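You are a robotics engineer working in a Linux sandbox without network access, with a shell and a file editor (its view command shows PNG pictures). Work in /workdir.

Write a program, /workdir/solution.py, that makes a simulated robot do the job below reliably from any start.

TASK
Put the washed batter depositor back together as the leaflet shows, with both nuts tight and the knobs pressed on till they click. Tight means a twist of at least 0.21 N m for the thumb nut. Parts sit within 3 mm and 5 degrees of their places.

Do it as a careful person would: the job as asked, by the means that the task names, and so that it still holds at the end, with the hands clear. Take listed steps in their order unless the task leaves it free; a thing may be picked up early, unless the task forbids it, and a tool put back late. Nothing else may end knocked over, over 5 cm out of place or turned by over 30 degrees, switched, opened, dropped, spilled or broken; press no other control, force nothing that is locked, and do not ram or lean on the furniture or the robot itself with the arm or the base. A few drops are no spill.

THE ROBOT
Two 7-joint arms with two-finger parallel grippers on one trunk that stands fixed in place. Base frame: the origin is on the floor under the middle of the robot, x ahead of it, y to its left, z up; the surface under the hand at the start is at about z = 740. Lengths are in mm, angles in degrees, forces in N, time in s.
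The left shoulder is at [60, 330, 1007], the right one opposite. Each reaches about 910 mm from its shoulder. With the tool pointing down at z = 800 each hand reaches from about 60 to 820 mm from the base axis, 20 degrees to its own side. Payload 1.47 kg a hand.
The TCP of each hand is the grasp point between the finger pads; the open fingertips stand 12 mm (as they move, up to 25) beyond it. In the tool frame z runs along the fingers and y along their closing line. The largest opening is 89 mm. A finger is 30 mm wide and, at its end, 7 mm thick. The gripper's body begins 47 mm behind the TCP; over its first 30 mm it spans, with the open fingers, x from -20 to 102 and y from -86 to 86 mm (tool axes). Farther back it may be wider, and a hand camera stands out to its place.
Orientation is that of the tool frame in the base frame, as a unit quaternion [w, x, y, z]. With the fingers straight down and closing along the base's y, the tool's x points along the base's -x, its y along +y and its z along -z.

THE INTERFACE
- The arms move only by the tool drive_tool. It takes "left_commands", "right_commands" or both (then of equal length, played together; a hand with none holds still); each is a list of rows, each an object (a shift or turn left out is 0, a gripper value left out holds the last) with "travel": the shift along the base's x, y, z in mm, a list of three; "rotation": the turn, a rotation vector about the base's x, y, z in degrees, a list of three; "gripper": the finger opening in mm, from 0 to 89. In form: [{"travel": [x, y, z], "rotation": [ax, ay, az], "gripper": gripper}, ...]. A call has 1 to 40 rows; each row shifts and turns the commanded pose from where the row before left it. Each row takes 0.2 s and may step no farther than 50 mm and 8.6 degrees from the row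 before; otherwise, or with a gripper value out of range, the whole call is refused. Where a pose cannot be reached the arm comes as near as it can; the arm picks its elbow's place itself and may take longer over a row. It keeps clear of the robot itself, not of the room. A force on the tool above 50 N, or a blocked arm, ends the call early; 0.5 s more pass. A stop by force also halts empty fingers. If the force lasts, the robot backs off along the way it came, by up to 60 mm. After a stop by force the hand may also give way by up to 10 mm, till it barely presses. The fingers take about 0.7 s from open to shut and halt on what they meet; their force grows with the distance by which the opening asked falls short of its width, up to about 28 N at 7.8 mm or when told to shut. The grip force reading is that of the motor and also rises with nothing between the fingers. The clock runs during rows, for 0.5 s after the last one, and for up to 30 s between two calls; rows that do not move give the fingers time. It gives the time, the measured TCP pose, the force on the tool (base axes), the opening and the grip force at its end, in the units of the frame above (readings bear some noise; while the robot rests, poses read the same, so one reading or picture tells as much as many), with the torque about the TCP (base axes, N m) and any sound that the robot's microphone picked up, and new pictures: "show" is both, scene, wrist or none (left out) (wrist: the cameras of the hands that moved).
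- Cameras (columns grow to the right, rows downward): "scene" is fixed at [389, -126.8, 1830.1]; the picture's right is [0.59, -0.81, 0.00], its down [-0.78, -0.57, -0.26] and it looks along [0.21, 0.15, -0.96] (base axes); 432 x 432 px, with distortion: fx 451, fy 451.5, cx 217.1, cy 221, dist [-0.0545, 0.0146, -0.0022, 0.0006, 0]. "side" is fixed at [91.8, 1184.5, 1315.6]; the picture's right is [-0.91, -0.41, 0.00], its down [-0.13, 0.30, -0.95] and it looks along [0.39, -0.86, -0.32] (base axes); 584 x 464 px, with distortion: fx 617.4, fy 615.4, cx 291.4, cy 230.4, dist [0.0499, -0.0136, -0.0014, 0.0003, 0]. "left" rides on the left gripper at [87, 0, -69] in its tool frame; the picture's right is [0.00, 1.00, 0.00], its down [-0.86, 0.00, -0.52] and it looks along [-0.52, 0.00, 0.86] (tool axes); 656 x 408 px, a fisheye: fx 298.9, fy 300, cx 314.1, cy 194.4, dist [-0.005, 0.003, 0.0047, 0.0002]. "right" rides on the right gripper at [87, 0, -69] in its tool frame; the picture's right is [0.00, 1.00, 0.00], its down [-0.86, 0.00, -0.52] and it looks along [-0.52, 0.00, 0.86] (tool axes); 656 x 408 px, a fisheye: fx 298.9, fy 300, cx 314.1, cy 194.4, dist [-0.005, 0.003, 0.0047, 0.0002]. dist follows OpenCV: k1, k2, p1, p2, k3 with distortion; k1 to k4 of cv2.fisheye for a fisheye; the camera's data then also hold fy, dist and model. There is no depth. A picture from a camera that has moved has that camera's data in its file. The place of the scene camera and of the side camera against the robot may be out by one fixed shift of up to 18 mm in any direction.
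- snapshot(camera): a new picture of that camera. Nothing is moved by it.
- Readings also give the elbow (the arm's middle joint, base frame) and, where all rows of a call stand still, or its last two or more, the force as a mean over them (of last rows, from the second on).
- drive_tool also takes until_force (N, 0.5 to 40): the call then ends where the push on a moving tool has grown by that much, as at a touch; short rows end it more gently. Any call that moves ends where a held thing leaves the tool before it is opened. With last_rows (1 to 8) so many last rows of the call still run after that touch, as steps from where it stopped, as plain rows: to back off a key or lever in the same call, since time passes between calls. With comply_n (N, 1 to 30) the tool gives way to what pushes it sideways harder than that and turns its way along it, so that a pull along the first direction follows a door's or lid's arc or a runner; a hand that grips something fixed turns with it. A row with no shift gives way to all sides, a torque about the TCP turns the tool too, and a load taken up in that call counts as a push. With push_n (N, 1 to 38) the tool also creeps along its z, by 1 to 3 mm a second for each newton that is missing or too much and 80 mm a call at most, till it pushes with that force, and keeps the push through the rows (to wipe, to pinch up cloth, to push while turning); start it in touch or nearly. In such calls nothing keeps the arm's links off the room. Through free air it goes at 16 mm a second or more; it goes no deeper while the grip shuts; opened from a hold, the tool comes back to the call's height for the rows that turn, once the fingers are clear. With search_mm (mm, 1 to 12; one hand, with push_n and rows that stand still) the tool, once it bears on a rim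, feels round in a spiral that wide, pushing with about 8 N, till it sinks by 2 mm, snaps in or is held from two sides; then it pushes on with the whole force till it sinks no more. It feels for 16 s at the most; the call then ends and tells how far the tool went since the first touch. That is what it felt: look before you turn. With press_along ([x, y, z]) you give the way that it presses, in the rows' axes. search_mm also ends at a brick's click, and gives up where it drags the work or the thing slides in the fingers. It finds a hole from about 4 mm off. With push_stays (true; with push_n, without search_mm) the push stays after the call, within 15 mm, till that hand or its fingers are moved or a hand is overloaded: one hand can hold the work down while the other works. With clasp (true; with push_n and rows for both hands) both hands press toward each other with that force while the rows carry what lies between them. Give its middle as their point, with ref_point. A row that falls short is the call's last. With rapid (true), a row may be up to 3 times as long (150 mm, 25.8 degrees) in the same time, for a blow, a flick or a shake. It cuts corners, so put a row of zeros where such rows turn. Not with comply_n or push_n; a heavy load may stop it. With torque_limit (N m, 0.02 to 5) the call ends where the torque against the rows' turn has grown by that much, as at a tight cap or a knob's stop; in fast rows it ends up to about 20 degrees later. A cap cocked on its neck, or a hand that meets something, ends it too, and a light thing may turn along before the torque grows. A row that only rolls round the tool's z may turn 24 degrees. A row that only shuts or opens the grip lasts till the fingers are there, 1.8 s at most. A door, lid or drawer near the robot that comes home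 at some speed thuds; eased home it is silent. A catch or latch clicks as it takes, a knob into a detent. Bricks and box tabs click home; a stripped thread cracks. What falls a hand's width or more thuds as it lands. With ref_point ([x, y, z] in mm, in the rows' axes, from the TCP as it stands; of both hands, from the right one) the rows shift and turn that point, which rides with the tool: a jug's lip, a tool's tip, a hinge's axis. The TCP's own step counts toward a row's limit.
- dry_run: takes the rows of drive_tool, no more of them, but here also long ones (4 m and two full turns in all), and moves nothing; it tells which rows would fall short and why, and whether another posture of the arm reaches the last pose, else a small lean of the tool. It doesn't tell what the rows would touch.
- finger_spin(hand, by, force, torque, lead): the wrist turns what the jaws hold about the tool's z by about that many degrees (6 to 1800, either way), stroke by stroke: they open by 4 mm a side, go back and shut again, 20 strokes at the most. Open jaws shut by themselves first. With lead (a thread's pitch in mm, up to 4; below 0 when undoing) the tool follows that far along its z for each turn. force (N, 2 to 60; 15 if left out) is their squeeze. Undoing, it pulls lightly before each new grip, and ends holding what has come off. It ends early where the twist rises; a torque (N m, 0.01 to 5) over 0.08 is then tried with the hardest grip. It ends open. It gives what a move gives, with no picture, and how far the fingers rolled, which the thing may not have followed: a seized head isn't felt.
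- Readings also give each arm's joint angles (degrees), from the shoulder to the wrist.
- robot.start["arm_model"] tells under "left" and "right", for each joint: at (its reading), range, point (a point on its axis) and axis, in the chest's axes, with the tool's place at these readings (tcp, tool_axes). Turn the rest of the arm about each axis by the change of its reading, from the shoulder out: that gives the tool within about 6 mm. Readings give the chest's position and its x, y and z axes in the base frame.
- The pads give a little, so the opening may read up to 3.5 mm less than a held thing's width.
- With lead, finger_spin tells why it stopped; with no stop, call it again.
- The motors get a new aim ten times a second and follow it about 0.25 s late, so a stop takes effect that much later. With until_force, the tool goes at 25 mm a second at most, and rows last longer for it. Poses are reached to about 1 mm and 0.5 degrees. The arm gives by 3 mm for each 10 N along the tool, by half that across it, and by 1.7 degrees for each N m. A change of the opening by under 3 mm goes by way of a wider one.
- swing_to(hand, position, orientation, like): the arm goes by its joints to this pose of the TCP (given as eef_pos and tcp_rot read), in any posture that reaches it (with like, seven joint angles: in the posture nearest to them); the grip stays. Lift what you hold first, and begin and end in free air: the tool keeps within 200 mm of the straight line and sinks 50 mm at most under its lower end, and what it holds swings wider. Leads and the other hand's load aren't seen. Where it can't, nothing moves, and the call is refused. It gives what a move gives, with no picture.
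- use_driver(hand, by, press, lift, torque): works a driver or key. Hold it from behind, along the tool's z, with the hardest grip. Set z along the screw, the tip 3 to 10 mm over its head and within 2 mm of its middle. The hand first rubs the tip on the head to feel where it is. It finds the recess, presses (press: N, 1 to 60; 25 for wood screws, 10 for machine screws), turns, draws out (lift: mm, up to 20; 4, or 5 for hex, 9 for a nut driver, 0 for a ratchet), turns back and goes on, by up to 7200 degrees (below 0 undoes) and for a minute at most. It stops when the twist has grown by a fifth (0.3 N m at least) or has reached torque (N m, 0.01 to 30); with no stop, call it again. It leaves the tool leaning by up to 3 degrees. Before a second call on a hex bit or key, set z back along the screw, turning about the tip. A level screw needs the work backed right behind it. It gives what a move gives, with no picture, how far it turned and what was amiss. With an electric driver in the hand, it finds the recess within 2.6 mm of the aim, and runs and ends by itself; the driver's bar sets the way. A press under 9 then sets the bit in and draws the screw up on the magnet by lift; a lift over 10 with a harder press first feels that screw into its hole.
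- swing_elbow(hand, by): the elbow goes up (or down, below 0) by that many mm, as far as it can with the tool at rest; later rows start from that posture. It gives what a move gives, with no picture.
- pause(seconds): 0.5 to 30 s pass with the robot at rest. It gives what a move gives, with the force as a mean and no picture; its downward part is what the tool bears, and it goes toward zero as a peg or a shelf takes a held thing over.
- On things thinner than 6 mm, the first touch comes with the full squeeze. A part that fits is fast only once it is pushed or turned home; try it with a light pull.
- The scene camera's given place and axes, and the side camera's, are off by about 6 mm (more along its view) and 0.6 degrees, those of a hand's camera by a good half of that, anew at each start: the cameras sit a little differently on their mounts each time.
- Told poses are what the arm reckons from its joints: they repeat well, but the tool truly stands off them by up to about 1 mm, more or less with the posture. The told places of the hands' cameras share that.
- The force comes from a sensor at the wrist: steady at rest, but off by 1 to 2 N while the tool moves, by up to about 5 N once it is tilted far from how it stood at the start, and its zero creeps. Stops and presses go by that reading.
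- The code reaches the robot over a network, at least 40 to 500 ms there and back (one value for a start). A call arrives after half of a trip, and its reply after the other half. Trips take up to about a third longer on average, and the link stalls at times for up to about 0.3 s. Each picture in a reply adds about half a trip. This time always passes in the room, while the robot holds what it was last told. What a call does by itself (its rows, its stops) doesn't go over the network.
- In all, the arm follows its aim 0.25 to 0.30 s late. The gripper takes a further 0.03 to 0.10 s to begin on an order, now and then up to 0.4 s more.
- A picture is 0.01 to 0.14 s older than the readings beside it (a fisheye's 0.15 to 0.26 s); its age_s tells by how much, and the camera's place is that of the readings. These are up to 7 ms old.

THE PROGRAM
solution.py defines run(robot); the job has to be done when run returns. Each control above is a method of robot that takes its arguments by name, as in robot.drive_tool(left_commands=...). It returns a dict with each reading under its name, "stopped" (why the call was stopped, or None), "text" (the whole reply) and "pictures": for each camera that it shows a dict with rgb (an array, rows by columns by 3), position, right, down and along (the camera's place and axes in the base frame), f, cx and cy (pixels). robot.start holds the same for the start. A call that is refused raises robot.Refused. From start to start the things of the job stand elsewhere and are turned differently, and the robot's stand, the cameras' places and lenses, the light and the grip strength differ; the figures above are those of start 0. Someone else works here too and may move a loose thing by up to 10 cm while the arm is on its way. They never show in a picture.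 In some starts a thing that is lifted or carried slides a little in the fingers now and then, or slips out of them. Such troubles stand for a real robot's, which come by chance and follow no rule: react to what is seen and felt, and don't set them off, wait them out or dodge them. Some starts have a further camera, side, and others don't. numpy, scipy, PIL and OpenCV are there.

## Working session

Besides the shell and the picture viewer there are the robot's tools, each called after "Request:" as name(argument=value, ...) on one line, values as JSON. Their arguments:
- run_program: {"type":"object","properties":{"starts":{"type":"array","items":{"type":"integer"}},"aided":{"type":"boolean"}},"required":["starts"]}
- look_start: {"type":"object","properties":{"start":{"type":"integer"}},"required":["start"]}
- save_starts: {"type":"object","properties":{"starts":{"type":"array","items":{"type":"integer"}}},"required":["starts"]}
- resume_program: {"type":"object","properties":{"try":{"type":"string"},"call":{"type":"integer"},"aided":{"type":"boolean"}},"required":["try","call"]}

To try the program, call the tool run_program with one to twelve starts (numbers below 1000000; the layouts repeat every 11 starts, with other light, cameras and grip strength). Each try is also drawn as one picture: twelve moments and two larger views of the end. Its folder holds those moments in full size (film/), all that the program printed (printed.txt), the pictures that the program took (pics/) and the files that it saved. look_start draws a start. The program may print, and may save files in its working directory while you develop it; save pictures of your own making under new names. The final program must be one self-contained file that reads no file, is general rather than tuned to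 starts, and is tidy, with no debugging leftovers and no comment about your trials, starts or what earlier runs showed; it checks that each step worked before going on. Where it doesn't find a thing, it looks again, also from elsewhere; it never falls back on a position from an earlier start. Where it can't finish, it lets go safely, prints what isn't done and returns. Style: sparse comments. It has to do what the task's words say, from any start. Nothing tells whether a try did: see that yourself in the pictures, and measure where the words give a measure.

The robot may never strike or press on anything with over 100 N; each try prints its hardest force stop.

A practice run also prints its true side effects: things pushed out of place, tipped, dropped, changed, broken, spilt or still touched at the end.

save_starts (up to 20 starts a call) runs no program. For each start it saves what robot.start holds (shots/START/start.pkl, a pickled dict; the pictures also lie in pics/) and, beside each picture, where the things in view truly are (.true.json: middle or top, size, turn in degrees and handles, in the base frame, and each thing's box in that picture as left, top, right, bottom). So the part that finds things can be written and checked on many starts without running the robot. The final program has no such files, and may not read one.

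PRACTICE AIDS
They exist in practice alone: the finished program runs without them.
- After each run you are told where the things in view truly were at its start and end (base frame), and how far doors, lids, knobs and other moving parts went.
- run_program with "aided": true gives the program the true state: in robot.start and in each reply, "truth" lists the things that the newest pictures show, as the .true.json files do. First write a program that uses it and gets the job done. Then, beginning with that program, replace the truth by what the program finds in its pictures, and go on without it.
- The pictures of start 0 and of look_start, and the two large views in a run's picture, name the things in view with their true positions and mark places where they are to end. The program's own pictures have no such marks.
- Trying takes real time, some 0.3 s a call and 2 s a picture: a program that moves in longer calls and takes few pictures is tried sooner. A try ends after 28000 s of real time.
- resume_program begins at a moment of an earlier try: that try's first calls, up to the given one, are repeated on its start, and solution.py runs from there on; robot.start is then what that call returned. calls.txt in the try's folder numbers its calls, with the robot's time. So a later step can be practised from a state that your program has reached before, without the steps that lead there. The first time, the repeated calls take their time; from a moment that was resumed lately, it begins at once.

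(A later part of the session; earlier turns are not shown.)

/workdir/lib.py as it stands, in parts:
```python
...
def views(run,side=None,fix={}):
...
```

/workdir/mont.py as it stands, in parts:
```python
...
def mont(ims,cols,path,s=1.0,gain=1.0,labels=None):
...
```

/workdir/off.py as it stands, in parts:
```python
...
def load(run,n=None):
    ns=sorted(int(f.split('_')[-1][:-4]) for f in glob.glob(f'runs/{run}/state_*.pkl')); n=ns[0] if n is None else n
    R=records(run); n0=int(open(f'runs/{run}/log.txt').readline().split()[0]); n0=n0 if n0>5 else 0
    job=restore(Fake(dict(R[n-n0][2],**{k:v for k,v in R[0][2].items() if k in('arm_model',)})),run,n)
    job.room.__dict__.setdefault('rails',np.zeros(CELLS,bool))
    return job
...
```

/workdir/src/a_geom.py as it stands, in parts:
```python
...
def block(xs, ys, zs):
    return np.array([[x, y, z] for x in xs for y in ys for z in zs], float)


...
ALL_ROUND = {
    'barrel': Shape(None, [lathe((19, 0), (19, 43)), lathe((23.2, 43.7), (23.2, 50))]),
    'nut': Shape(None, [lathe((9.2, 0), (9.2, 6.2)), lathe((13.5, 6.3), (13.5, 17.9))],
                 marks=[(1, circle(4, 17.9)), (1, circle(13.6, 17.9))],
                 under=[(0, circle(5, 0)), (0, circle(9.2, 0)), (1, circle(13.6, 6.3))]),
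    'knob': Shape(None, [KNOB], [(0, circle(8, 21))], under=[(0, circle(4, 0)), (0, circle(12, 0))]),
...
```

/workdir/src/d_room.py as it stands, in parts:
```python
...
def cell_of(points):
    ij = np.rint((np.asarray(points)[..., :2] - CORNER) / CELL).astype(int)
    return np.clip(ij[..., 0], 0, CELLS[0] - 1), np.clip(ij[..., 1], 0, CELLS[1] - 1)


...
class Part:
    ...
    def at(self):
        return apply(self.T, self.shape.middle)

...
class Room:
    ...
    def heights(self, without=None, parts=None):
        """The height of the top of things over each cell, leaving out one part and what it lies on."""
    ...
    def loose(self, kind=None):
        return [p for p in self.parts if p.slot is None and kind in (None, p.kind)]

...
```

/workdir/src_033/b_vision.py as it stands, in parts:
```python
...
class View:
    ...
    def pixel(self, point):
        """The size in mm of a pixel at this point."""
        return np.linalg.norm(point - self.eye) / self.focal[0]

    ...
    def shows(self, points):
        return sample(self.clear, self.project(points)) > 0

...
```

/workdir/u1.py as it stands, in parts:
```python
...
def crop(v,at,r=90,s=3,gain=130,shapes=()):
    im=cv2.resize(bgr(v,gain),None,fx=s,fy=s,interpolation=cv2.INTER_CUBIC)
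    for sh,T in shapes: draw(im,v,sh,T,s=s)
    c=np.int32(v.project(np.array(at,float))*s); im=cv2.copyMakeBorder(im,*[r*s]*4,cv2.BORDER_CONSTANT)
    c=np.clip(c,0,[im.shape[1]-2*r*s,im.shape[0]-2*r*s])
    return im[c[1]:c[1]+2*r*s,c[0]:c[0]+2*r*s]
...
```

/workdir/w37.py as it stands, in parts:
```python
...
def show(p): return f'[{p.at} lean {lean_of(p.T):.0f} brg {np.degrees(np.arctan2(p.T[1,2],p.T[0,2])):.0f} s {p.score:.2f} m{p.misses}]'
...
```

```bash
cd /workdir && cp final_031.py solution.py; grep -E "plan |TROUBLE|DROP|seek nut" runs/036_start146/log.txt | cut -c1-170 | sed -n 1,75p
```

```text
68 plan nut [ 773.59 -135.83  748.74] 0 right 8.7 [15. 12.] 39 None [-22.5  12. ] 0 [491.27   9.47]
77 plan nut [ 772.92 -136.28  748.74] 0 right 12.02 [15. 12.] 39 None [-22.5  12. ] 0 [491.27   9.47]
86 DROP nut 4
86 TROUBLE it slipped from the fingers
94   seek nut [ 656.7 -123.8] [(array([ 566.9 , -200.09,  748.74]), 0, np.float64(1.88)), (array([ 834.42, -129.02,  748.  ]), 0, np.float64(1.62))]
98 plan nozzle [745.81 217.72 761.74] 0 left 2.33 [ 0. 12.] 57 62.0 [-59.8  12. ] 0 
104 plan nozzle [746.39 218.33 761.95] 0 left 5.75 [ 0. 12.] 57 62.0 [-59.8  12. ] 0 
125 plan nozzle [794.93  50.49 761.74] 0 left 2.08 [-22.5  24. ] 57 0.0 [-67.3  24. ] 0 
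130 plan nozzle [794.18  53.78 761.95] 0 left 5.72 [-22.5  24. ] 57 0.0 [-67.3  24. ] 0 
139 TROUBLE it slipped from the fingers
143 plan nozzle [793.38  53.67 761.74] 0 left 1.69 [-22.5  24. ] 57 0.0 [-67.3  24. ] 0 
146 plan nozzle [793.6   53.87 761.95] 0 left 5.7 [-22.5  24. ] 57 0.0 [-67.3  24. ] 0 
169 plan nozzle [576.35 -95.23 761.74] 0 right 0.5 [0. 0.] 57 -62.0 [-67.63   0.  ] 0 
178 plan nozzle [575.63 -96.29 761.74] 0 right 4.0 [0. 0.] 57 -62.0 [-67.63   0.  ] 0 
202 plan ring [ 512.17 -103.4   742.74] 0 right 0.23 [22.5  0. ] 48 -62.0 [-90.13   0.  ] 0 
207 plan ring [ 512.39 -103.66  742.74] 0 right 4.06 [30.  0.] 48 -62.0 [-90.13   0.  ] 0 
228 plan ring [ 506.77 -405.87  742.74] 0 right 2.57 [-142.5    6. ] 48 0.0 [-90.13   6.  ] 0 
233 plan ring [ 506.97 -405.54  742.74] 0 right 4.8 [0. 0.] 48 0.0 [-90.13   0.  ] 0 
257 plan ring [ 592.41 -102.54  742.74] 0 left 10.94 [-30.  12.] 48 62.0 [-59.8  12. ] 0 
264 plan ring [ 592.2  -100.61  742.95] 0 left 5.77 [-7.5 12. ] 48 62.0 [-67.3  12. ] 0 
297 plan barrel [681.25 340.24 787.24] 0 left 1.83 [ 0. 18.] 49 62.0 [-67.3  18. ] 0 
305 plan barrel [681.55 338.6  787.45] 0 left 5.2 [ 0. 18.] 49 62.0 [-67.3  18. ] 0 
323 plan barrel [619.97 202.88 787.24] 0 left 1.65 [-67.5  24. ] 49 0.0 [-59.8  24. ] 0 
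328 plan barrel [619.56 203.16 787.45] 0 left 5.6 [-67.5  24. ] 49 0.0 [-59.8  24. ] 0 
349 plan barrel [473.19 114.92 787.24] 0 left 2.64 [-90.  30.] 49 -62.0 [-44.8  30. ] 0 
354 plan barrel [474.11 115.06 787.45] 0 left 6.42 [-90.  30.] 49 -62.0 [-44.8  30. ] 0 
373 plan plate [ 677.31 -393.1   763.74] 0 right 2.1 [-0.11  0.  ] 65 0.0 [-90.13   0.  ] 0 
381 plan plate [ 677.31 -393.06  763.74] 0 right 4.4 [-0.11  0.  ] 65 0.0 [-90.13   0.  ] 0 
391 TROUBLE it slipped from the fingers
403 plan plate [ 678.2  -362.38  756.06] 20 right 38.26 [-3.89 -0.08] 65 None [90.  0.] 0 [490.   0.]
408 plan plate [ 677.81 -362.33  756.65] 20 right 42.0 [-3.87 -0.08] 65 None [90.  0.] 0 [490.   0.]
425 plan plate [488.74  -0.83 747.74] 0 right 0.2 [89.5  0. ] 65 0.0 [-90.13   0.  ] 0 
428 plan plate [490.11   0.59 747.74] 0 right 4.2 [89.64  0.  ] 65 0.0 [-90.13   0.  ] 0 
444 plan nut [ 566.73 -200.35  748.7 ] 0 right 0.63 [-90.   0.] 39 -122.0 [104.87   0.  ] 0 
449 plan nut [ 566.43 -200.26  748.74] 0 right 4.63 [-90.   0.] 39 -122.0 [104.87   0.  ] 0 
486   seek nut [ 797.71 -130.84] [(array([ 837.75, -128.59,  748.74]), 180, 1.3)]
488   seek nut [790. -52.] [(array([ 836.68, -127.41,  748.69]), 0, 1.3)]
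490   seek nut [ 790. -242.] [(array([ 837.11, -131.06,  748.69]), 0, 1.3)]
492   seek nut [590. -52.] [(array([ 832.88, -127.68,  748.04]), 0, np.float64(1.7))]
494   seek nut [ 590. -242.] [(array([ 832.88, -127.68,  748.04]), 0, np.float64(1.7))]
500   seek nut [790. 138.] [(array([ 832.88, -127.68,  748.04]), 0, np.float64(1.7))]
505   seek nut [ 790. -432.] [(array([ 832.88, -127.68,  748.04]), 0, np.float64(1.7))]
510   seek nut [590. 138.] [(array([ 832.88, -127.68,  748.04]), 0, np.float64(1.7))]
515   seek nut [ 590. -432.] [(array([ 832.88, -127.68,  748.04]), 0, np.float64(1.7))]
517   seek nut [400. -52.] [(array([ 832.88, -127.68,  748.04]), 0, np.float64(1.7))]
522   seek nut [ 400. -242.] [(array([ 832.88, -127.68,  748.04]), 0, np.float64(1.7))]
526   seek nut [790. 328.] [(array([ 832.88, -127.68,  748.04]), 0, np.float64(1.7))]
533   seek nut [400. 138.] [(array([ 832.88, -127.68,  748.04]), 0, np.float64(1.7))]
536   seek nut [ 790. -622.] [(array([ 832.88, -127.68,  748.04]), 0, np.float64(1.7))]
538   seek nut [ 400. -432.] [(array([ 832.88, -127.68,  748.04]), 0, np.float64(1.7))]
543   seek nut [590. 328.] [(array([ 832.88, -127.68,  748.04]), 0, np.float64(1.7))]
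548   seek nut [ 590. -622.] [(array([ 832.88, -127.68,  748.04]), 0, np.float64(1.7))]
550   seek nut [400. 328.] [(array([ 832.88, -127.68,  748.04]), 0, np.float64(1.7))]
553   seek nut [ 400. -622.] [(array([ 832.88, -127.68,  748.04]), 0, np.float64(1.7))]
559 TROUBLE it was not found, or there is no way to take it
565   seek nut [795.3 -94.4] [(array([ 836.75, -128.12,  748.74]), 0, 1.3)]
567   seek nut [790. -56.] [(array([ 836.76, -127.52,  748.71]), 0, 1.3)]
569   seek nut [ 790. -246.] [(array([ 837.63, -128.67,  748.69]), 180, 1.3)]
571   seek nut [590. -56.] [(array([ 837.3 , -129.32,  748.41]), 180, np.float64(1.66))]
576   seek nut [790. 134.] [(array([ 837.3 , -129.32,  748.41]), 180, np.float64(1.66))]
581   seek nut [ 590. -246.] [(array([ 837.3 , -129.32,  748.41]), 180, np.float64(1.66))]
586   seek nut [590. 134.] [(array([ 837.3 , -129.32,  748.41]), 180, np.float64(1.66))]
591   seek nut [ 790. -436.] [(array([ 837.3 , -129.32,  748.41]), 180, np.float64(1.66))]
593   seek nut [400. -56.] [(array([ 837.3 , -129.32,  748.41]), 180, np.float64(1.66))]
595   seek nut [ 590. -436.] [(array([ 837.3 , -129.32,  748.41]), 180, np.float64(1.66))]
602   seek nut [790. 324.] [(array([ 837.3 , -129.32,  748.41]), 180, np.float64(1.66))]
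604   seek nut [ 400. -246.] [(array([ 837.3 , -129.32,  748.41]), 180, np.float64(1.66))]
611   seek nut [400. 134.] [(array([ 837.3 , -129.32,  748.41]), 180, np.float64(1.66))]
616   seek nut [590. 324.] [(array([ 837.3 , -129.32,  748.41]), 180, np.float64(1.66))]
621   seek nut [ 400. -436.] [(array([ 837.3 , -129.32,  748.41]), 180, np.float64(1.66))]
623   seek nut [ 790. -626.] [(array([ 837.3 , -129.32,  748.41]), 180, np.float64(1.66))]
625   seek nut [ 590. -626.] [(array([ 837.3 , -129.32,  748.41]), 180, np.float64(1.66))]
627   seek nut [400. 324.] [(array([ 837.3 , -129.32,  748.41]), 180, np.float64(1.66))]
630   seek nut [ 400. -626.] [(array([ 837.3 , -129.32,  748.41]), 180, np.float64(1.66))]
635 TROUBLE it was not found, or there is no way to take it
```

View /workdir/runs/036_start146/film.png

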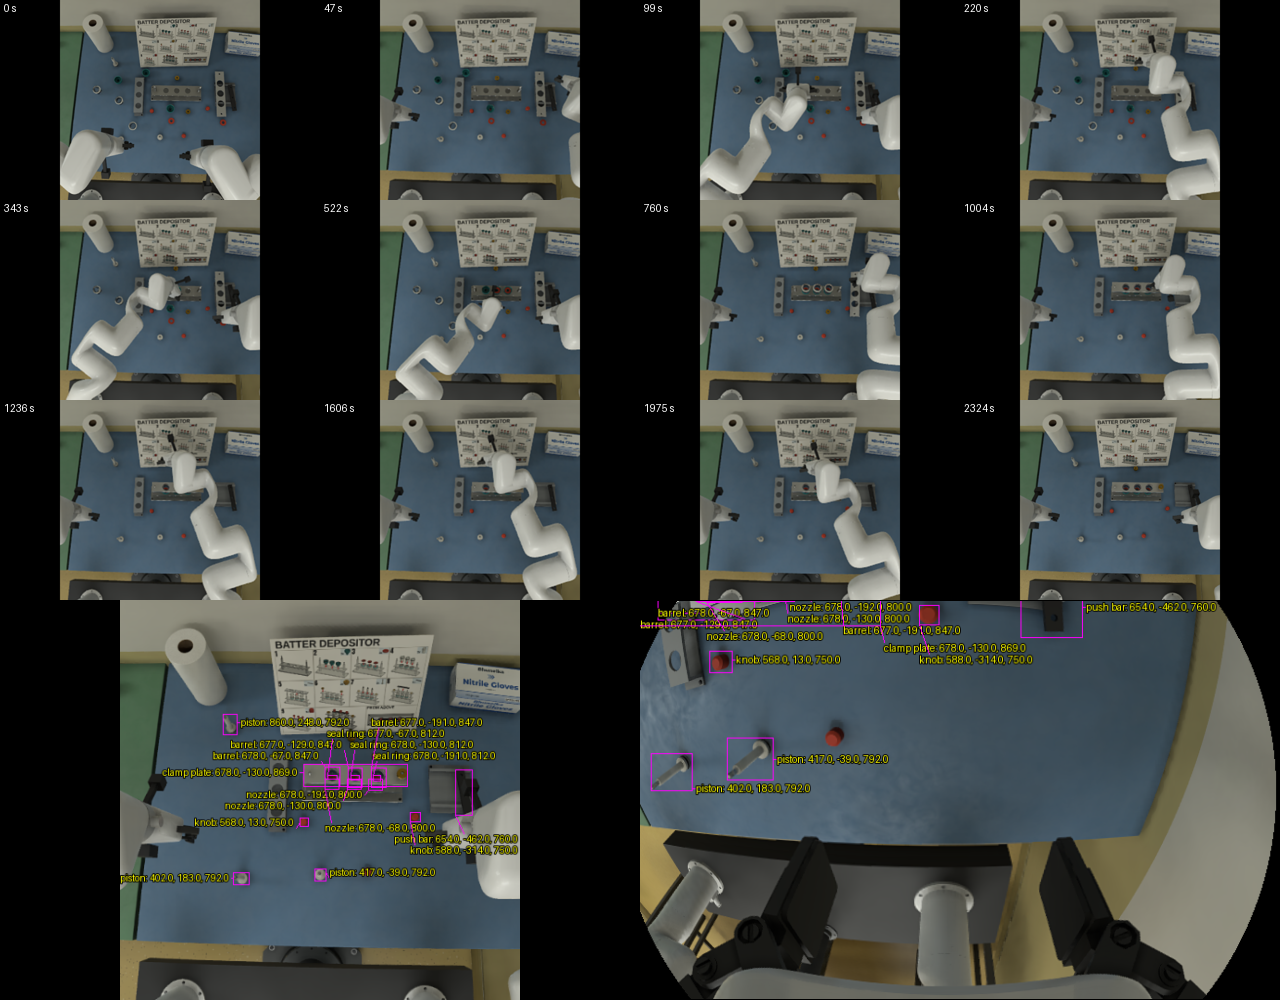

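```bash
cd /workdir && cat w40.py | head -30; ls runs/036_start146/state_* | tr '\n' ' ' | sed 's/runs.036_start146.//g'; for s in 144 150; do grep -E "plan knob|TROUBLE|DROP" runs/036_start$s/log.txt | cut -c1-130 | tail -12; grep "seek knob" runs/036_start$s/log.txt | sed -n '1,4p' | cut -c1-220; done; cat > w52.py <<'EOF'
from w37 import *
run='036_start146'; job=load(run,98)
for p in job.room.loose('nut'): print(show(p))
p=max(job.room.loose('nut'),key=lambda p:p.at[0]); H=job.room.heights(p)
print((H[cell_of(block(np.arange(820,930,6.),[-128],[0]))]-740))
fx={a.side:a.fix for a in job.arms}
V=[v for v in views(run,None,fx) if 86<=v.call<=98 or 480<v.call<492]
V=[v for v in V if v.shows(p.at[None])[0]]
print([(v.call,round(v.pixel(p.at),2)) for v in V])
mont([crop(v,p.at,60,3,130,[(ALL_ROUND['nut'],p.T)]) for v in V[:8]],4,'v/a.png')
EOF
python3 w52.py
```

```text
# plans for random fallen parts: cost, tilts, and the lowest wrist the joints would give
from off import *
import lib
lib.log=lambda *a:None
rng=np.random.default_rng(1); out=[]
for run,n in (('032_start122',338),('032_start130',142),('032_start126',95)):
  n=before(run,n+1)
  for kind,lean in (('barrel',85),('barrel',180),('knob',90),('knob',180),('nut',49),('nut',180),('piston',96),('nozzle',59),('nozzle',180)):
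    for _ in range(2):
        job=restore(Replay(run,n),run,n); H=job.room.heights()
        while True:
            p=Part(kind,pose((rng.uniform(420,800),rng.uniform(-200,480),0))@SHAPES[kind].resting(740,lean,rng.uniform(0,360)),1.5)
            if H[under(p.points,3)].max()<741: break
        job.room.parts.append(p); plan=job.choose([p],SPECS[kind].slots)
        out.append(f'{kind[:3]}{lean}:'+('-' if plan is None else f'{plan.cost:.0f}/{tool_angles(plan.pick)[1]:.0f}>{tool_angles(plan.place)[1]:.0f}'))
print(*out)
state_125.pkl state_143.pkl state_169.pkl state_195.pkl state_228.pkl state_257.pkl state_287.pkl state_323.pkl state_349.pkl state_373.pkl state_399.pkl state_403.pkl state_425.pkl state_444.pkl state_482.pkl state_630.pkl state_68.pkl state_705.pkl state_778.pkl state_854.pkl state_934.pkl state_94.pkl 648 plan knob [541.02  -6.78 750.53] 0 left 0.87 [-22.5   0. ] 35 0.0 [-127.6    0. ] 0 
656 plan knob [541.56  -7.1  749.12] 0 left 4.2 [-22.5   0. ] 35 0.0 [-127.6    0. ] 0 
658 TROUBLE it has moved
662 plan knob [568.4   72.33 750.53] 0 left 0.87 [-127.5    0. ] 35 0.0 [-127.6    0. ] 0 
668 plan knob [567.76  73.58 749.12] 0 left 4.26 [-135.    0.] 35 0.0 [-127.6    0. ] 0 
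680 DROP knob 5
680 TROUBLE it slipped from the fingers
750 plan knob [591.78 102.38 750.53] 0 left 3.57 [45. 36.] 35 0.0 [-105.1   36. ] 0 
758 plan knob [592.31 103.45 749.12] 0 left 7.4 [45. 36.] 35 0.0 [-105.1   36. ] 0 
847 TROUBLE it was not found, or there is no way to take it
972 TROUBLE it was not found, or there is no way to take it
1101 TROUBLE it was not found, or there is no way to take it
687   seek knob [677.2 119.5] [(array([592.98, 104.33, 750.53]), 0, 1.3)]
690   seek knob [590. 196.] [(array([592.29, 103.83, 750.53]), 0, 1.3)]
692   seek knob [790. 196.] [(array([592.29, 103.83, 750.53]), 0, 1.3)]
694   seek knob [590.   6.] [(array([592.67, 103.  , 750.53]), 0, 1.3)]
597 plan knob [791.39 -89.45 750.7 ] 0 right 6.0 [37.5 24. ] 35 0.0 [-7.48 24.  ] 0 
606 DROP knob 5
606 TROUBLE it slipped from the fingers
610 plan knob [469.66 -52.16 750.7 ] 0 left 0.7 [0. 0.] 35 62.0 [-127.34    0.  ] 0 
616 plan knob [469.63 -52.35 750.53] 0 left 4.2 [0. 0.] 35 62.0 [-127.34    0.  ] 0 
652 TROUBLE it was not found, or there is no way to take it
742 TROUBLE it was not found, or there is no way to take it
764 TROUBLE it was not found, or there is no way to take it
841 TROUBLE it was not found, or there is no way to take it
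919 TROUBLE it was not found, or there is no way to take it
998 TROUBLE it was not found, or there is no way to take it
1076 TROUBLE it was not found, or there is no way to take it
658   seek knob [797.5  71.1] [(array([873.86,   0.48, 751.99]), 90, 1.3)]
660   seek knob [790. 148.] [(array([873.35,   0.9 , 752.02]), 90, np.float64(1.59))]
665   seek knob [790. -42.] [(array([873.86,  -0.82, 752.25]), 90, 1.3)]
670   seek knob [590. 148.] [(array([873.86,  -0.82, 752.25]), 90, 1.3)]Traceback (most recent call last):
  File "/workdir/w52.py", line 2, in <module>
    run='036_start146'; job=load(run,98)
                            ~~~~^^^^^^^^
  File "/workdir/off.py", line 13, in load
    job=restore(Fake(dict(R[n-n0][2],**{k:v for k,v in R[0][2].items() if k in('arm_model',)})),run,n)
  File "<string>", line 3, in restore
    binary_file = GzipFile(filename, gz_mode, compresslevel)
    fileobj = self.myfileobj = builtins.open(filename, mode or 'rb')
                               ~~~~~~~~~~~~~^^^^^^^^^^^^^^^^^^^^^^^^
FileNotFoundError: [Errno 2] No such file or directory: '/workdir/runs/036_start146/state_98.pkl'
```

View /workdir/v/a.png

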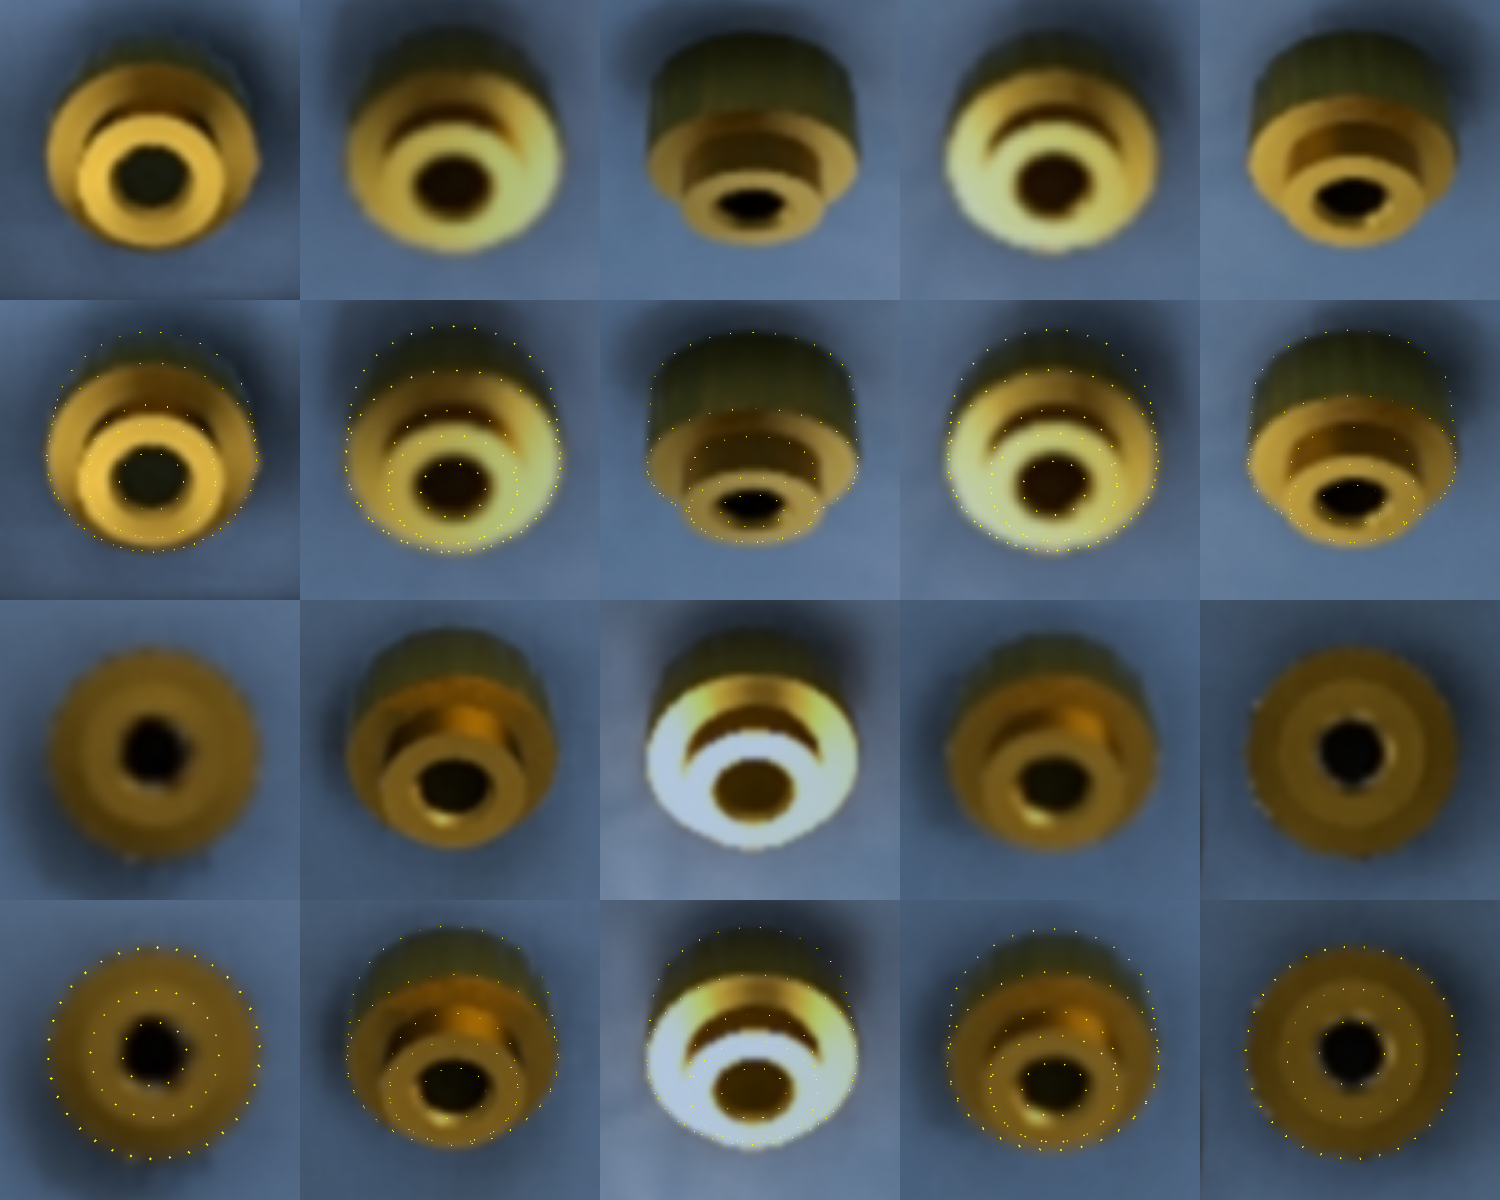

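```bash
cd /workdir && sed -i 's/load(run,98)/load(run,125)/' w52.py && python3 w52.py
```

```text
[[ 566.9 -200.1  748.7] lean 0 brg 0 s 1.88 m0]
[[ 837.4 -128.7  748.7] lean 180 brg 0 s 1.53 m2]
[  0.    0.    0.    0.    0.    0.   24.6  37.2  49.8  62.4  75.   87.6 100.2 112.8 125.4 138.  150.6 163.2 175.8]
[(94, np.float64(1.26)), (96, np.float64(1.11)), (98, np.float64(1.11)), (482, np.float64(1.11)), (486, np.float64(1.11)), (488, np.float64(1.14)), (490, np.float64(1.18))]
```

View /workdir/v/a.png

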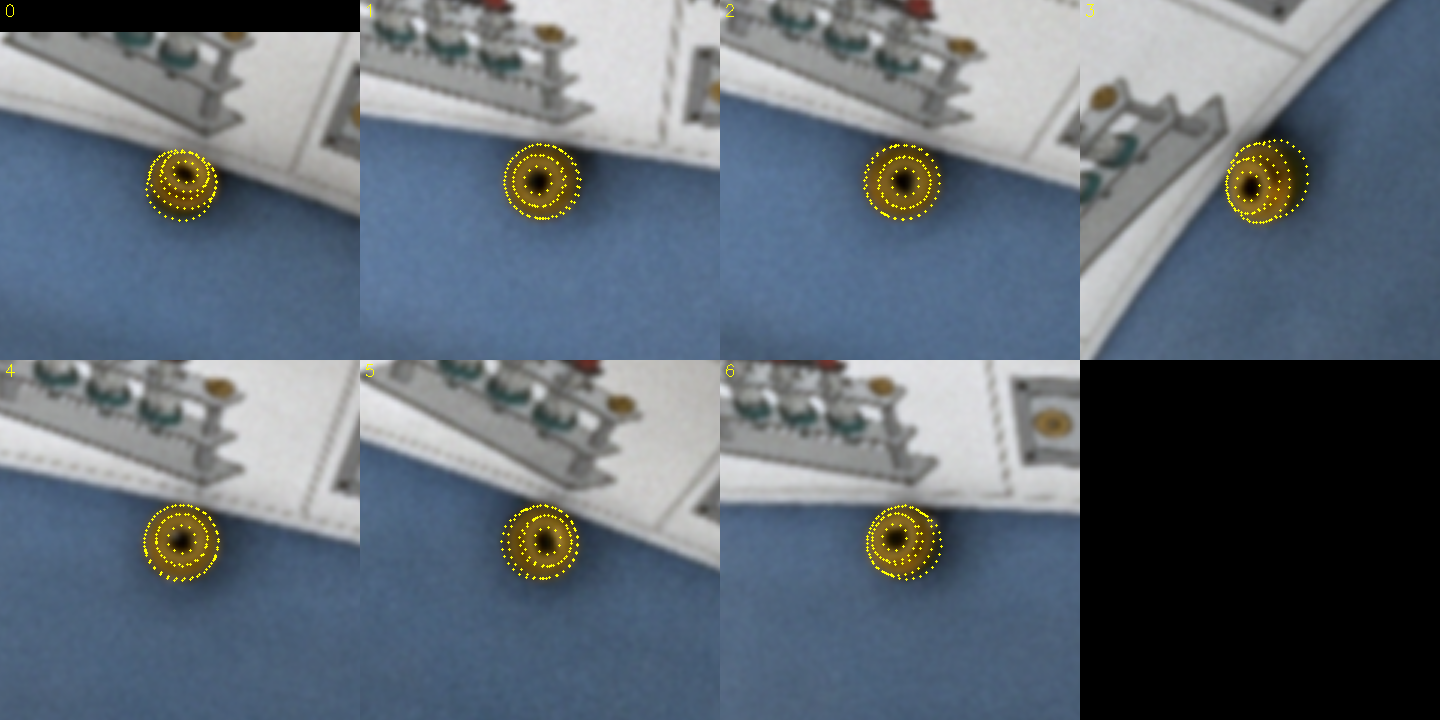

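```bash
cd /workdir && cat src/c_arm.py | sed -n 1,135p
```

```text
# ---------------------------------------------------------------- moving

REACH = 645.5  # of the wrist from the shoulder
FLANGE, WRIST = 247.0, 76.0  # the wrist stands so far behind the TCP and so far beside the tool's axis
LEAN_GAIN = 4.0  # the reach gained by leaning the tool by a degree
STRAIGHT = 24.0  # the elbow's reading with the arm stretched out
REST_JOINTS = (0, -10, 0, 110, 0, 85, 0)


class Arm:
    """One arm: its kinematics, its moves and its camera."""

    def __init__(self, job, side):
        self.job, self.robot, self.side = job, job.robot, side
        self.sign = 1 if side == 'left' else -1
        model, chest = job.robot.start['arm_model'][side], np.array(job.robot.start['chest position'])
        self.zero, self.limits = np.array(model['at']), np.array(model['range'])
        self.pivots, self.axes = np.array(model['point']) + chest, unit(np.array(model['axis']))
        self.home = pose(np.array(model['tcp']) + chest, np.array(model['tool_axes']).T)
        self.shoulder = self.pivots[0]
        self.rest = pose((480, self.sign * 330, 1060), tool_axes(0, 0))
        self.fix, self.frame, self.opening, self.clicked = np.eye(4), None, 89.0, False
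        self.elbow_limit = self.sign * self.reading('elbow')[1]

    def reading(self, name):
        return np.array(self.job.last[f'{self.side}_{name}'], float)

    @property
    def other(self):
        return self.job.arms[self.sign < 0]

    @property
    def parked(self):
        return self.job.busy is not self

    @property
    def tool(self):
        return pose(self.reading('eef_pos'), Rotation.from_quat(np.roll(self.reading('tcp_rot'), -1)).as_matrix())

    @property
    def width(self):
        return float(self.reading('width'))

    @property
    def roll(self):
        """The wrist's roll, counterclockwise as seen from behind the tool."""
        return self.sign * self.reading('joint angles')[6]

    def forward(self, joints):
        T, pivots, axes = np.eye(4), [], []
        for pivot, axis, R in zip(self.pivots, self.axes, spin(self.axes * (joints - self.zero)[:, None])):
            pivots.append(apply(T, pivot))
            axes.append(T[:3, :3] @ axis)
            T = T @ pose(pivot - R @ pivot, R)
        return T @ self.home, np.array(pivots), np.array(axes)

    def solve(self, joints, goal, swivel=0.0):
        """The joints nearest to these for a pose, the elbow swung by swivel, and the joints' places."""
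        for i in range(5):
            T, pivots, axes = self.forward(joints)
            miss = np.r_[(goal - T)[:3, 3] / 1000, np.radians(turn_of(goal[:3, :3] @ T[:3, :3].T))]
            if i and np.linalg.norm(miss) < 5e-4:
                return joints, pivots
            J = np.vstack([np.cross(axes, (T[:3, 3] - pivots) / 1000).T, axes.T])
            joints = joints + np.degrees(J.T @ np.linalg.solve(J @ J.T + 1e-5 * np.eye(6), miss))
            if swivel and not i:
                null = np.linalg.svd(J)[2][-1]
                moved = self.swivel(self.forward(joints + null)[1]) - self.swivel(self.forward(joints)[1])
                joints = joints + null * np.clip(swivel / moved, -12, 12)
        return None, None

    def swivel(self, pivots):
        """How far the elbow is swung from its highest place toward the robot's middle."""
        line, elbow = unit(pivots[5] - pivots[0]), pivots[3] - pivots[0]
        up = unit(UP - line[2] * line)
        return -self.sign * np.degrees(np.arctan2(elbow @ np.cross(up, line), elbow @ up))

    def reaches(self, tools):
        """For an array of tool poses: the wrist's distance, its bearing and the places of wrist and elbow."""
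        z = tools[..., :3, 2]
        flange = tools[..., :3, 3] - FLANGE * z - self.shoulder
        wrist = flange - WRIST * unit(flange - (flange * z).sum(-1, keepdims=True) * z)
        far, line = np.linalg.norm(wrist, axis=-1), unit(wrist)
        along = np.clip((far ** 2 + 298 ** 2 - 351 ** 2) / (2 * far), -298, 298)[..., None]
        elbow = line * along + unit(UP - line[..., 2:] * line) * np.sqrt(298 ** 2 - along ** 2)
        return far, np.degrees(np.arctan2(flange[..., 1], flange[..., 0])), wrist + self.shoulder, elbow + self.shoulder

    def facing(self, at, tilt=0.0):
        """The tool's pose at a point with the camera turned away from the shoulder."""
        x, y, _ = at - self.shoulder
        return pose(at, tool_axes(np.degrees(np.arctan2(y, x)), tilt))

    def drawn_in(self, T):
        """The pose; if it is out of reach, leaned by up to a degree and then moved toward the shoulder."""
        beyond, inward = self.reaches(T)[0] - REACH, unit((self.shoulder - T[:3, 3]) * [1, 1, 0])
        if beyond <= 0:
            return T
        T = pose(T[:3, 3], spin(np.cross(UP, inward) * min(beyond / LEAN_GAIN, 1)) @ T[:3, :3])
        return pose(inward * 1.1 * max(self.reaches(T)[0] - REACH, 0)) @ T

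    def sweep(self, keys, step=40.0):
        """Tool poses, one for each row, from the first key through the others."""
        poses, roll = [], self.roll
        for a, b in zip(keys, keys[1:]):
            ends = []
            for T, guess in ((a, roll), (b, 0.0)):
                psi, tilt = tool_angles(T)
                near = self.reaches(T)[1] + guess
                ends.append(np.r_[T[:3, 3], near + wrap(psi - near), tilt, turn_of(tool_axes(psi, tilt).T @ T[:3, :3])])
            change, roll = ends[1] - ends[0], ends[1][3] - self.reaches(b)[1]
            size = max(np.linalg.norm(change[:3]) / step, (np.hypot(*change[3:5]) + np.linalg.norm(change[5:])) / 8)
            pace = np.minimum(1, np.minimum(np.arange(int(size) + 2), np.arange(int(size) + 2)[::-1]) + 0.5)
            for u in np.cumsum(pace) / pace.sum():
                x = ends[0] + change * u
                poses.append(self.drawn_in(pose(x[:3], tool_axes(x[3], x[4]) @ spin(x[5:]))))
            poses.append(poses[-1])
        return poses

    def can(self, poses):
        """Whether the joints allow these poses one after the other, with the elbow kept up."""
        joints = self.reading('joint angles')
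        pivots = self.forward(joints)[1]
        for T in poses:
            joints, pivots = self.solve(joints, T, np.clip(10 - self.swivel(pivots), -8, 8) * (abs(joints[1]) > 22))
            if joints is None or self.strained(joints):
                return False
        return True

    def order(self, control, **arguments):
        """Works one of the robot's controls. Tells why it stopped early, if it did."""
        try:
            self.job.last = control(**arguments)
        except self.robot.Refused as refusal:
```

```bash
cd /workdir && cat B; grep -nE "plan nut|TROUBLE|DROP|twisted" runs/036_start145/log.txt | cut -c1-140; echo; grep -B7 -A5 "cannot go" runs/036_start148/log.txt | cut -c1-230; echo; grep -E "plan piston|TROUBLE|grip piston" runs/036_start149/log.txt | cut -c1-140
```

```text
#!/bin/bash
# B run from to: brief lines
./C $1 $2 $3 | grep -v "^[0-9]*     " | sed -e 's/np.float64//g; s/array//g' | tr -s ' ' | cut -c1-${4:-150}
94:79 DROP knob 10
96:79 TROUBLE it slipped from the fingers
457:331 plan nut [ 570.18 -100.55  749.53] 0 left 0.95 [0. 0.] 39 122.0 [89.94  0.  ] 0 
466:338 plan nut [570.17 -99.8  749.97] 0 left 4.45 [0. 0.] 39 122.0 [89.94  0.  ] 0 
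481:350 DROP nut 22
483:350 TROUBLE it slipped from the fingers
489:354 plan nut [607.41 105.24 749.36] 180 left 26.17 [15. 48.] 39 None [ 37.5 -28. ] -104 [474.08 -89.19]
490:354 plan nut [532.97  68.03 749.53] 0 left 0.47 [67.5  0. ] 39 122.0 [89.94  0.  ] 0 
497:359 plan nut [533.16  67.86 749.97] 0 left 4.45 [67.5  0. ] 39 122.0 [89.94  0.  ] 0 
509:367 TROUBLE it slipped from the fingers
515:371 plan nut [607.19 105.63 749.49] 180 left 26.21 [15. 48.] 39 None [ 45. -28.] -104 [512.55 -77.45]
516:371 plan nut [539.92 149.27 749.33] 0 left 0.46 [82.5  0. ] 39 122.0 [89.94  0.  ] 0 
523:376 plan nut [540.06 149.56 749.97] 0 left 4.45 [82.5  0. ] 39 122.0 [89.94  0.  ] 0 
561:406   twisted 0.3 -31.5 [ 0.06  0.06 -0.25] stopped in row 19 (left hand): the torque grew by the amount asked; the commanded pose is no
567:409 plan nut [607.45 105.44 749.53] 180 left 27.19 [15. 48.] 39 None [ 45. -28.] -104 [512.55 -77.45]
574:414 plan nut [607.23 105.32 749.97] 180 left 30.67 [15. 48.] 39 None [ 45. -28.] -104 [512.39 -77.61]
598:432 plan nut [497.9  -94.11 753.95] 90 left 15.83 [ 47.59 -30.  ] 39 None [-97.5  60. ] 0 [522.34 -62.25]
603:435 plan nut [498.53 -93.87 754.57] 91 left 19.92 [ 46.18 -30.  ] 39 None [-97.5   61.27] 0 [522.32 -72.35]
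631:457 plan nut [519.75 -90.15 749.53] 180 right 35.46 [ -7.5 -12. ] 39 None [-37.5  64. ] 104 [505.88 -79.17]
641:465 plan nut [519.38 -90.37 749.53] 180 right 38.86 [ -7.5 -12. ] 39 None [-30.  64.] 104 [504.59 -71.1 ]
664:482 plan nut [520.03 -80.77 755.61] 105 right 31.3 [-29.9 -24. ] 39 None [-30.    64.03] 17 [507.08 -72.54]
671:487 plan nut [518.79 -75.22 756.01] 93 right 30.39 [-27.97 -24.  ] 39 None [-30.   59.9] 9 [508.36 -73.28]
683:495 TROUBLE it slipped from the fingers
699:506 plan nut [516.82 -72.18 753.64] 90 right 14.23 [151.88  54.  ] 39 None [-97.5 -36. ] 0 [517.98 -95.34]
708:513 plan nut [516.56 -72.13 754.13] 93 right 23.53 [153.99  54.  ] 39 None [-90.   -21.77] -17 [520.   -90.63]
717:520 TROUBLE the hand met something
723:524 plan nut [516.79 -72.48 753.99] 90 left 20.07 [-25.68 -18.  ] 39 None [-97.5  63. ] 9 [521.94 -65.25]
733:532 plan nut [517.21 -72.86 754.57] 91 left 23.45 [-25.12 -18.  ] 39 None [-97.5   63.69] 9 [521.87 -65.76]
757:550 plan nut [519.14 -79.6  749.53] 0 right 1.5 [0. 0.] 39 -122.0 [127.31   0.  ] 0 
765:556 plan nut [519.42 -79.4  749.53] 0 right 5.0 [0. 0.] 39 -122.0 [127.31   0.  ] 0 
803:586   twisted 0.3 -20.0 [ 0.   -0.12 -0.15] stopped in row 10 (right hand): the torque grew by the amount asked; the commanded pose is n

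580   grip bar 24.0 22.1 [-0.07  0.65  0.13]
581     drive r 2 {'show': 'wrist'} [639.6, -206.6, 786.8] F [-0.6, 0.5, 1.5] w 24.0 22.1 E -287  
581   in hand [0.67 0.13 0.17] -1.09 0.45
582     drive r 4 {'until_force': 15} [639.0, -206.5, 816.4] F [-0.8, 0.6, 0.8] w 24.0 22.3 E -302  
583     drive r 26  [465.4, 17.5, 834.0] F [0.3, 0.8, 0.8] w 24.0 22.1 E -212  
584     drive r 5  [557.9, 54.7, 925.6] F [-0.1, 0.0, 0.9] w 24.0 22.4 E -179  
585     swing r 0  [558.0, 54.9, 926.0] F [0.0, 0.4, 0.5] w 24.0 22.4 E -197  
585 TROUBLE the arm cannot go that way
586     pause r 0 {'seconds': 2} [558.0, 54.6, 925.7] F [0.1, 0.4, 0.5] w 24.0 21.9 E -197  
587     drive r 5 {'until_force': 20} [557.8, 54.6, 950.5] F [0.3, 0.4, 0.6] w 24.0 22.5 E -197  
588     drive r 8  [460.4, 13.3, 824.9] F [0.2, 0.6, 0.6] w 24.0 22.0 E -240  
589     drive r 3  [459.7, 11.5, 800.6] F [0.3, 0.3, 0.3] w 24.0 21.8 E -242  
590     drive r 2 {'show': 'wrist'} [459.7, 11.5, 800.5] F [0.2, 0.3, 0.4] w 24.0 22.6 E -242  

95 TROUBLE it is not where it was
377 TROUBLE it slipped from the fingers
455 plan piston [694.32 330.93 789.06] 0 left 0.8 [-52.5   6. ] 26 62.0 [-22.38   6.  ] 0 
460 plan piston [694.92 330.5  789.76] 0 left 4.75 [-52.5   6. ] 26 62.0 [-22.38   6.  ] 0 
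465   grip piston 14.7 20.1 [0.   0.29 0.36]
468 TROUBLE it slipped from the fingers
478 plan piston [480.55 296.18 789.06] 0 left 1.7 [0. 6.] 26 62.0 [-22.38   6.  ] 0 
484 plan piston [480.58 295.65 789.76] 0 left 5.15 [0. 6.] 26 62.0 [-22.38   6.  ] 0 
489   grip piston 14.7 24.1 [ 0.22 -0.57 -0.14]
502 plan piston [612.19 482.67 789.06] 0 left 1.33 [ 7.5 12. ] 26 0.0 [-29.88  12.  ] 0 
507 plan piston [612.62 481.76 789.76] 0 left 5.11 [ 7.5 12. ] 26 0.0 [-29.88  12.  ] 0 
513   grip piston 14.7 22.6 [ 0.19 -0.13  0.06]
516 TROUBLE it slipped from the fingers
520 plan piston [500.76 145.36 789.06] 0 left 1.14 [-22.5  12. ] 26 0.0 [-29.88  12.  ] 0 
524 plan piston [501.14 144.77 789.76] 0 left 5.11 [-22.5  12. ] 26 0.0 [-29.88  12.  ] 0 
531   grip piston 14.7 18.5 [ 0.02 -0.12  0.26]
534 TROUBLE it slipped from the fingers
543 plan piston [496.94 -27.53 752.03] 90 left 12.34 [-1.38 42.  ] 26 None [-165.    -47.95] 0 [501.6   -4.93]
549 plan piston [492.08 -27.58 752.03] 92 left 15.07 [-1.36 42.  ] 26 None [-165.    -49.51] 0 [500.78  -5.15]
555   grip piston 14.7 27.9 [-0.33  0.01  0.44]
566 plan piston [517.4   -1.3  789.06] 0 right 0.87 [0. 0.] 26 -62.0 [-82.47   0.  ] 0 
573 plan piston [519.52  -0.85 789.06] 0 right 4.37 [0. 0.] 26 -62.0 [-82.47   0.  ] 0 
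578   grip piston 14.7 23.2 [ 0.55 -0.07  0.25]
597 plan piston [370.11 152.18 752.03] 98 left 17.1 [-61.35 -30.  ] 26 None [-105.     67.67] 0 [525.93  22.13]
604 plan piston [369.53 152.81 753.  ] 92 left 19.65 [-61.05 -30.  ] 26 None [-112.5    61.87] 0 [527.49  18.08]
611   grip piston 14.7 28.2 [-0.5  -0.08  0.1 ]
613 TROUBLE it slipped from the fingers
617 plan piston [366.44 157.71 752.03] 100 left 16.68 [-62.08 -30.  ] 26 None [-105.     69.57] 0 [526.07  22.65]
621 plan piston [368.61 153.76 754.14] 101 left 20.37 [-61.91 -30.  ] 26 None [-105.     70.51] 0 [525.72  21.36]
627   grip piston 14.7 27.0 [ 0.18 -0.37  0.16]
638 plan piston [519.94   1.72 789.76] 0 right 1.32 [0. 6.] 26 0.0 [22.53  6.  ] 0 
645 plan piston [518.71  -3.27 789.06] 0 right 4.78 [0. 6.] 26 0.0 [22.53  6.  ] 0 
650   grip piston 14.7 22.6 [-0.19 -0.31 -0.44]
734 TROUBLE it slipped from the fingers
```

```bash
cd /workdir && sed -n 135,275p src/c_arm.py
```

```text
        except self.robot.Refused as refusal:
            raise Trouble(f'a move was refused: {refusal}')
        return self.job.last['stopped']

    def drive(self, rows, **options):
        stopped = self.order(self.robot.drive_tool, **{self.side + '_commands': rows}, **options)
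        self.clicked |= any(word in self.job.last['text'] for word in ('snap', 'click'))
        if self.job.load and 'left the tool' in (stopped or ''):
            raise Trouble('it slipped from the fingers')
        return stopped

    def run(self, poses, **options):
        """Plays poses as rows from where the tool stands. Tells why it stopped early, if it did."""
        chain = [self.tool] + list(poses)
        rows = [dict(travel=(b - a)[:3, 3].tolist(), rotation=turn_of(b[:3, :3] @ a[:3, :3].T).tolist())
                for a, b in zip(chain, chain[1:])]
        for i in range(0, len(rows), 40):
            if self.drive(rows[i:i + 40], **options):
                return self.job.last['stopped']

    def shift(self, by, step=25.0, **options):
        n = int(np.ceil(np.linalg.norm(by) / step + 1e-6))
        for i in range(0, n, 40):
            if self.drive([dict(travel=(np.array(by) / n).tolist())] * min(40, n - i), **options):
                return self.job.last['stopped']

    def turn(self, by, step, **options):
        """Rolls the tool clockwise about its own axis."""
        return self.drive([dict(rotation=(step * self.tool[:3, 2]).tolist())] * int(by / step), **options)

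    def rise(self, by, step=15.0, **options):
        poses = [self.drawn_in(raised(self.tool, h)) for h in np.linspace(0, by, 2 + int(abs(by) / step))[1:]]
        return self.run(poses[:max(self.playable(self.reading('joint angles'), poses), 1)], **options)

    def settle(self, goal, within=0.3):
        """Nudges the tool till it reads as the goal."""
        force = self.reading('wrist_force')
        for i in range(9):
            T, slack = self.tool, within + 0.06 * i
            shift, turn = (goal - T)[:3, 3], turn_of(goal[:3, :3] @ T[:3, :3].T)
            if np.linalg.norm(shift * [1, 1, 0.4]) < slack and np.linalg.norm(turn) < 0.7 * slack:
                return
            if np.linalg.norm(shift) > 15 or np.linalg.norm(turn) > 5:
                raise Trouble('the hand is not where it has to be')
            stopped = self.drive([dict(travel=shift.tolist(), rotation=turn.tolist()), {}])
            if stopped or np.linalg.norm(self.reading('wrist_force') - force) > 8:
                raise Trouble('the hand met something')

    def grip(self, opening):
        self.opening = float(np.clip(opening, 0, 89))
        self.drive([dict(gripper=self.opening)])

    def look(self):
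        self.drive([{}, {}], show='wrist')
        return View(self.job.last['pictures'][self.side], self.width, self.fix)

    def swing_to(self, joints):
        """Takes the posture nearest to these joints, with the tool ending where it stands. Tells whether it could."""
        try:
            self.order(self.robot.swing_to, hand=self.side, position=self.reading('eef_pos').tolist(),
                       orientation=self.reading('tcp_rot').tolist(), like=list(map(float, joints)))
        except Trouble:
            return False
        return True

    def strained(self, joints):
        return (abs(joints - self.limits.mean(1)) > np.ptp(self.limits, axis=1) / 2 - 3).any()

    def wound(self, joints, T):
        """How far the shoulder is turned from the wrist's bearing. Turned far, it throws the elbow sideways."""
        return joints[0] + self.sign * self.reaches(T)[1]

    def playable(self, joints, poses, grace=np.inf):
        """How many of the poses can be taken in turn before the elbow goes too far out or, after some grace, astray."""
        limit = max(self.elbow_limit + 6, self.sign * self.forward(joints)[1][3, 1] + 1)
        for n, T in enumerate(poses):
            joints, pivots = self.solve(joints, T)
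            if joints is None or self.strained(joints) or self.sign * pivots[3, 1] > limit:
                return n
            if n >= grace and (not -30 < self.swivel(pivots) < 50 or abs(self.wound(joints, T)) > 65):
                return n
        return len(poses)

    def discomfort(self, joints):
        T, pivots, _ = self.forward(joints)
        return (abs(self.swivel(pivots) - 10) / 20 + max(abs(self.wound(joints, T)) - 25, 0) / 20
                + max(self.sign * pivots[3, 1] - self.elbow_limit + 8, 0) / 10 + 3 * (joints[3] < STRAIGHT))

    def postures(self):
        """Joints that leave the tool where it is, with the elbow in various places."""
        now = self.reading('joint angles')
        goal = self.forward(now)[0]
        seeds, wound = [now], self.wound(now, goal)
        if abs(wound) > 60:
            seeds.append(np.r_[now[0] - wound, now[1] * np.cos(np.radians(wound)), wrap(now[2] + wound), now[3:]])
        if now[3] < STRAIGHT + 8:
            seeds.append(np.r_[now[:2], 0, STRAIGHT + 18, wrap(now[4] + now[2]), now[5:]])
        for seed in seeds:
            for swivel in (-6, 6):
                joints = seed
                for _ in range(8):
                    joints = self.solve(joints, goal, swivel)[0]
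                    if joints is None or self.strained(joints):
                        break
                    yield joints

    def repose(self, ahead):
        """Swings, clear of things, to the posture that best suits the poses ahead. Tells whether it did."""
        def cost(joints):
            n = self.playable(joints, ahead[:16], 2)
            return self.discomfort(joints) + 3 * (1 - n / len(ahead[:16])) + 3 * (n == 0)

        now, clear = self.reading('joint angles'), self.job.clearance(self)
        best, least = None, cost(now) - 0.15
        for joints in sorted(self.postures(), key=self.discomfort):
            tools, pivots, _ = map(np.array, zip(*map(self.forward, np.linspace(now, joints, 9))))
            stray, out = np.linalg.norm((tools - tools[0])[:, :3, 3], axis=1).max(), self.sign * pivots[:, 3, 1]
            if self.discomfort(joints) + stray / 40 < least and out.max() < max(self.elbow_limit + 12, out[0] + 1):
                price = cost(joints) + stray / 40
                if price < least and (stray < 1.5 or stray < (25 if self.job.load else 120) and clear(tools)):
                    best, least = joints, price
        return best is not None and self.swing_to(best)

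    def follow(self, poses, grace=2):
        """Plays poses as rows, and stops on the way to change the posture where the elbow would stray."""
        swings = 0
        while len(poses):
            n = self.playable(self.reading('joint angles'), poses, grace)
            if n and self.run(poses[:n]):
                raise Trouble(self.job.last['stopped'])
            poses, swings = poses[n:], 0 if n else swings + 1
            if len(poses) and (swings > 6 or not self.repose(poses) and swings):
                raise Trouble('the arm cannot go that way')

    def glide(self, goal, step=40.0):
        if np.abs(self.tool - goal).max() > 1.5 or np.abs(self.tool - goal)[:3, :3].max() > 0.03:
            self.follow(self.sweep([self.tool, goal], step), np.inf)
```

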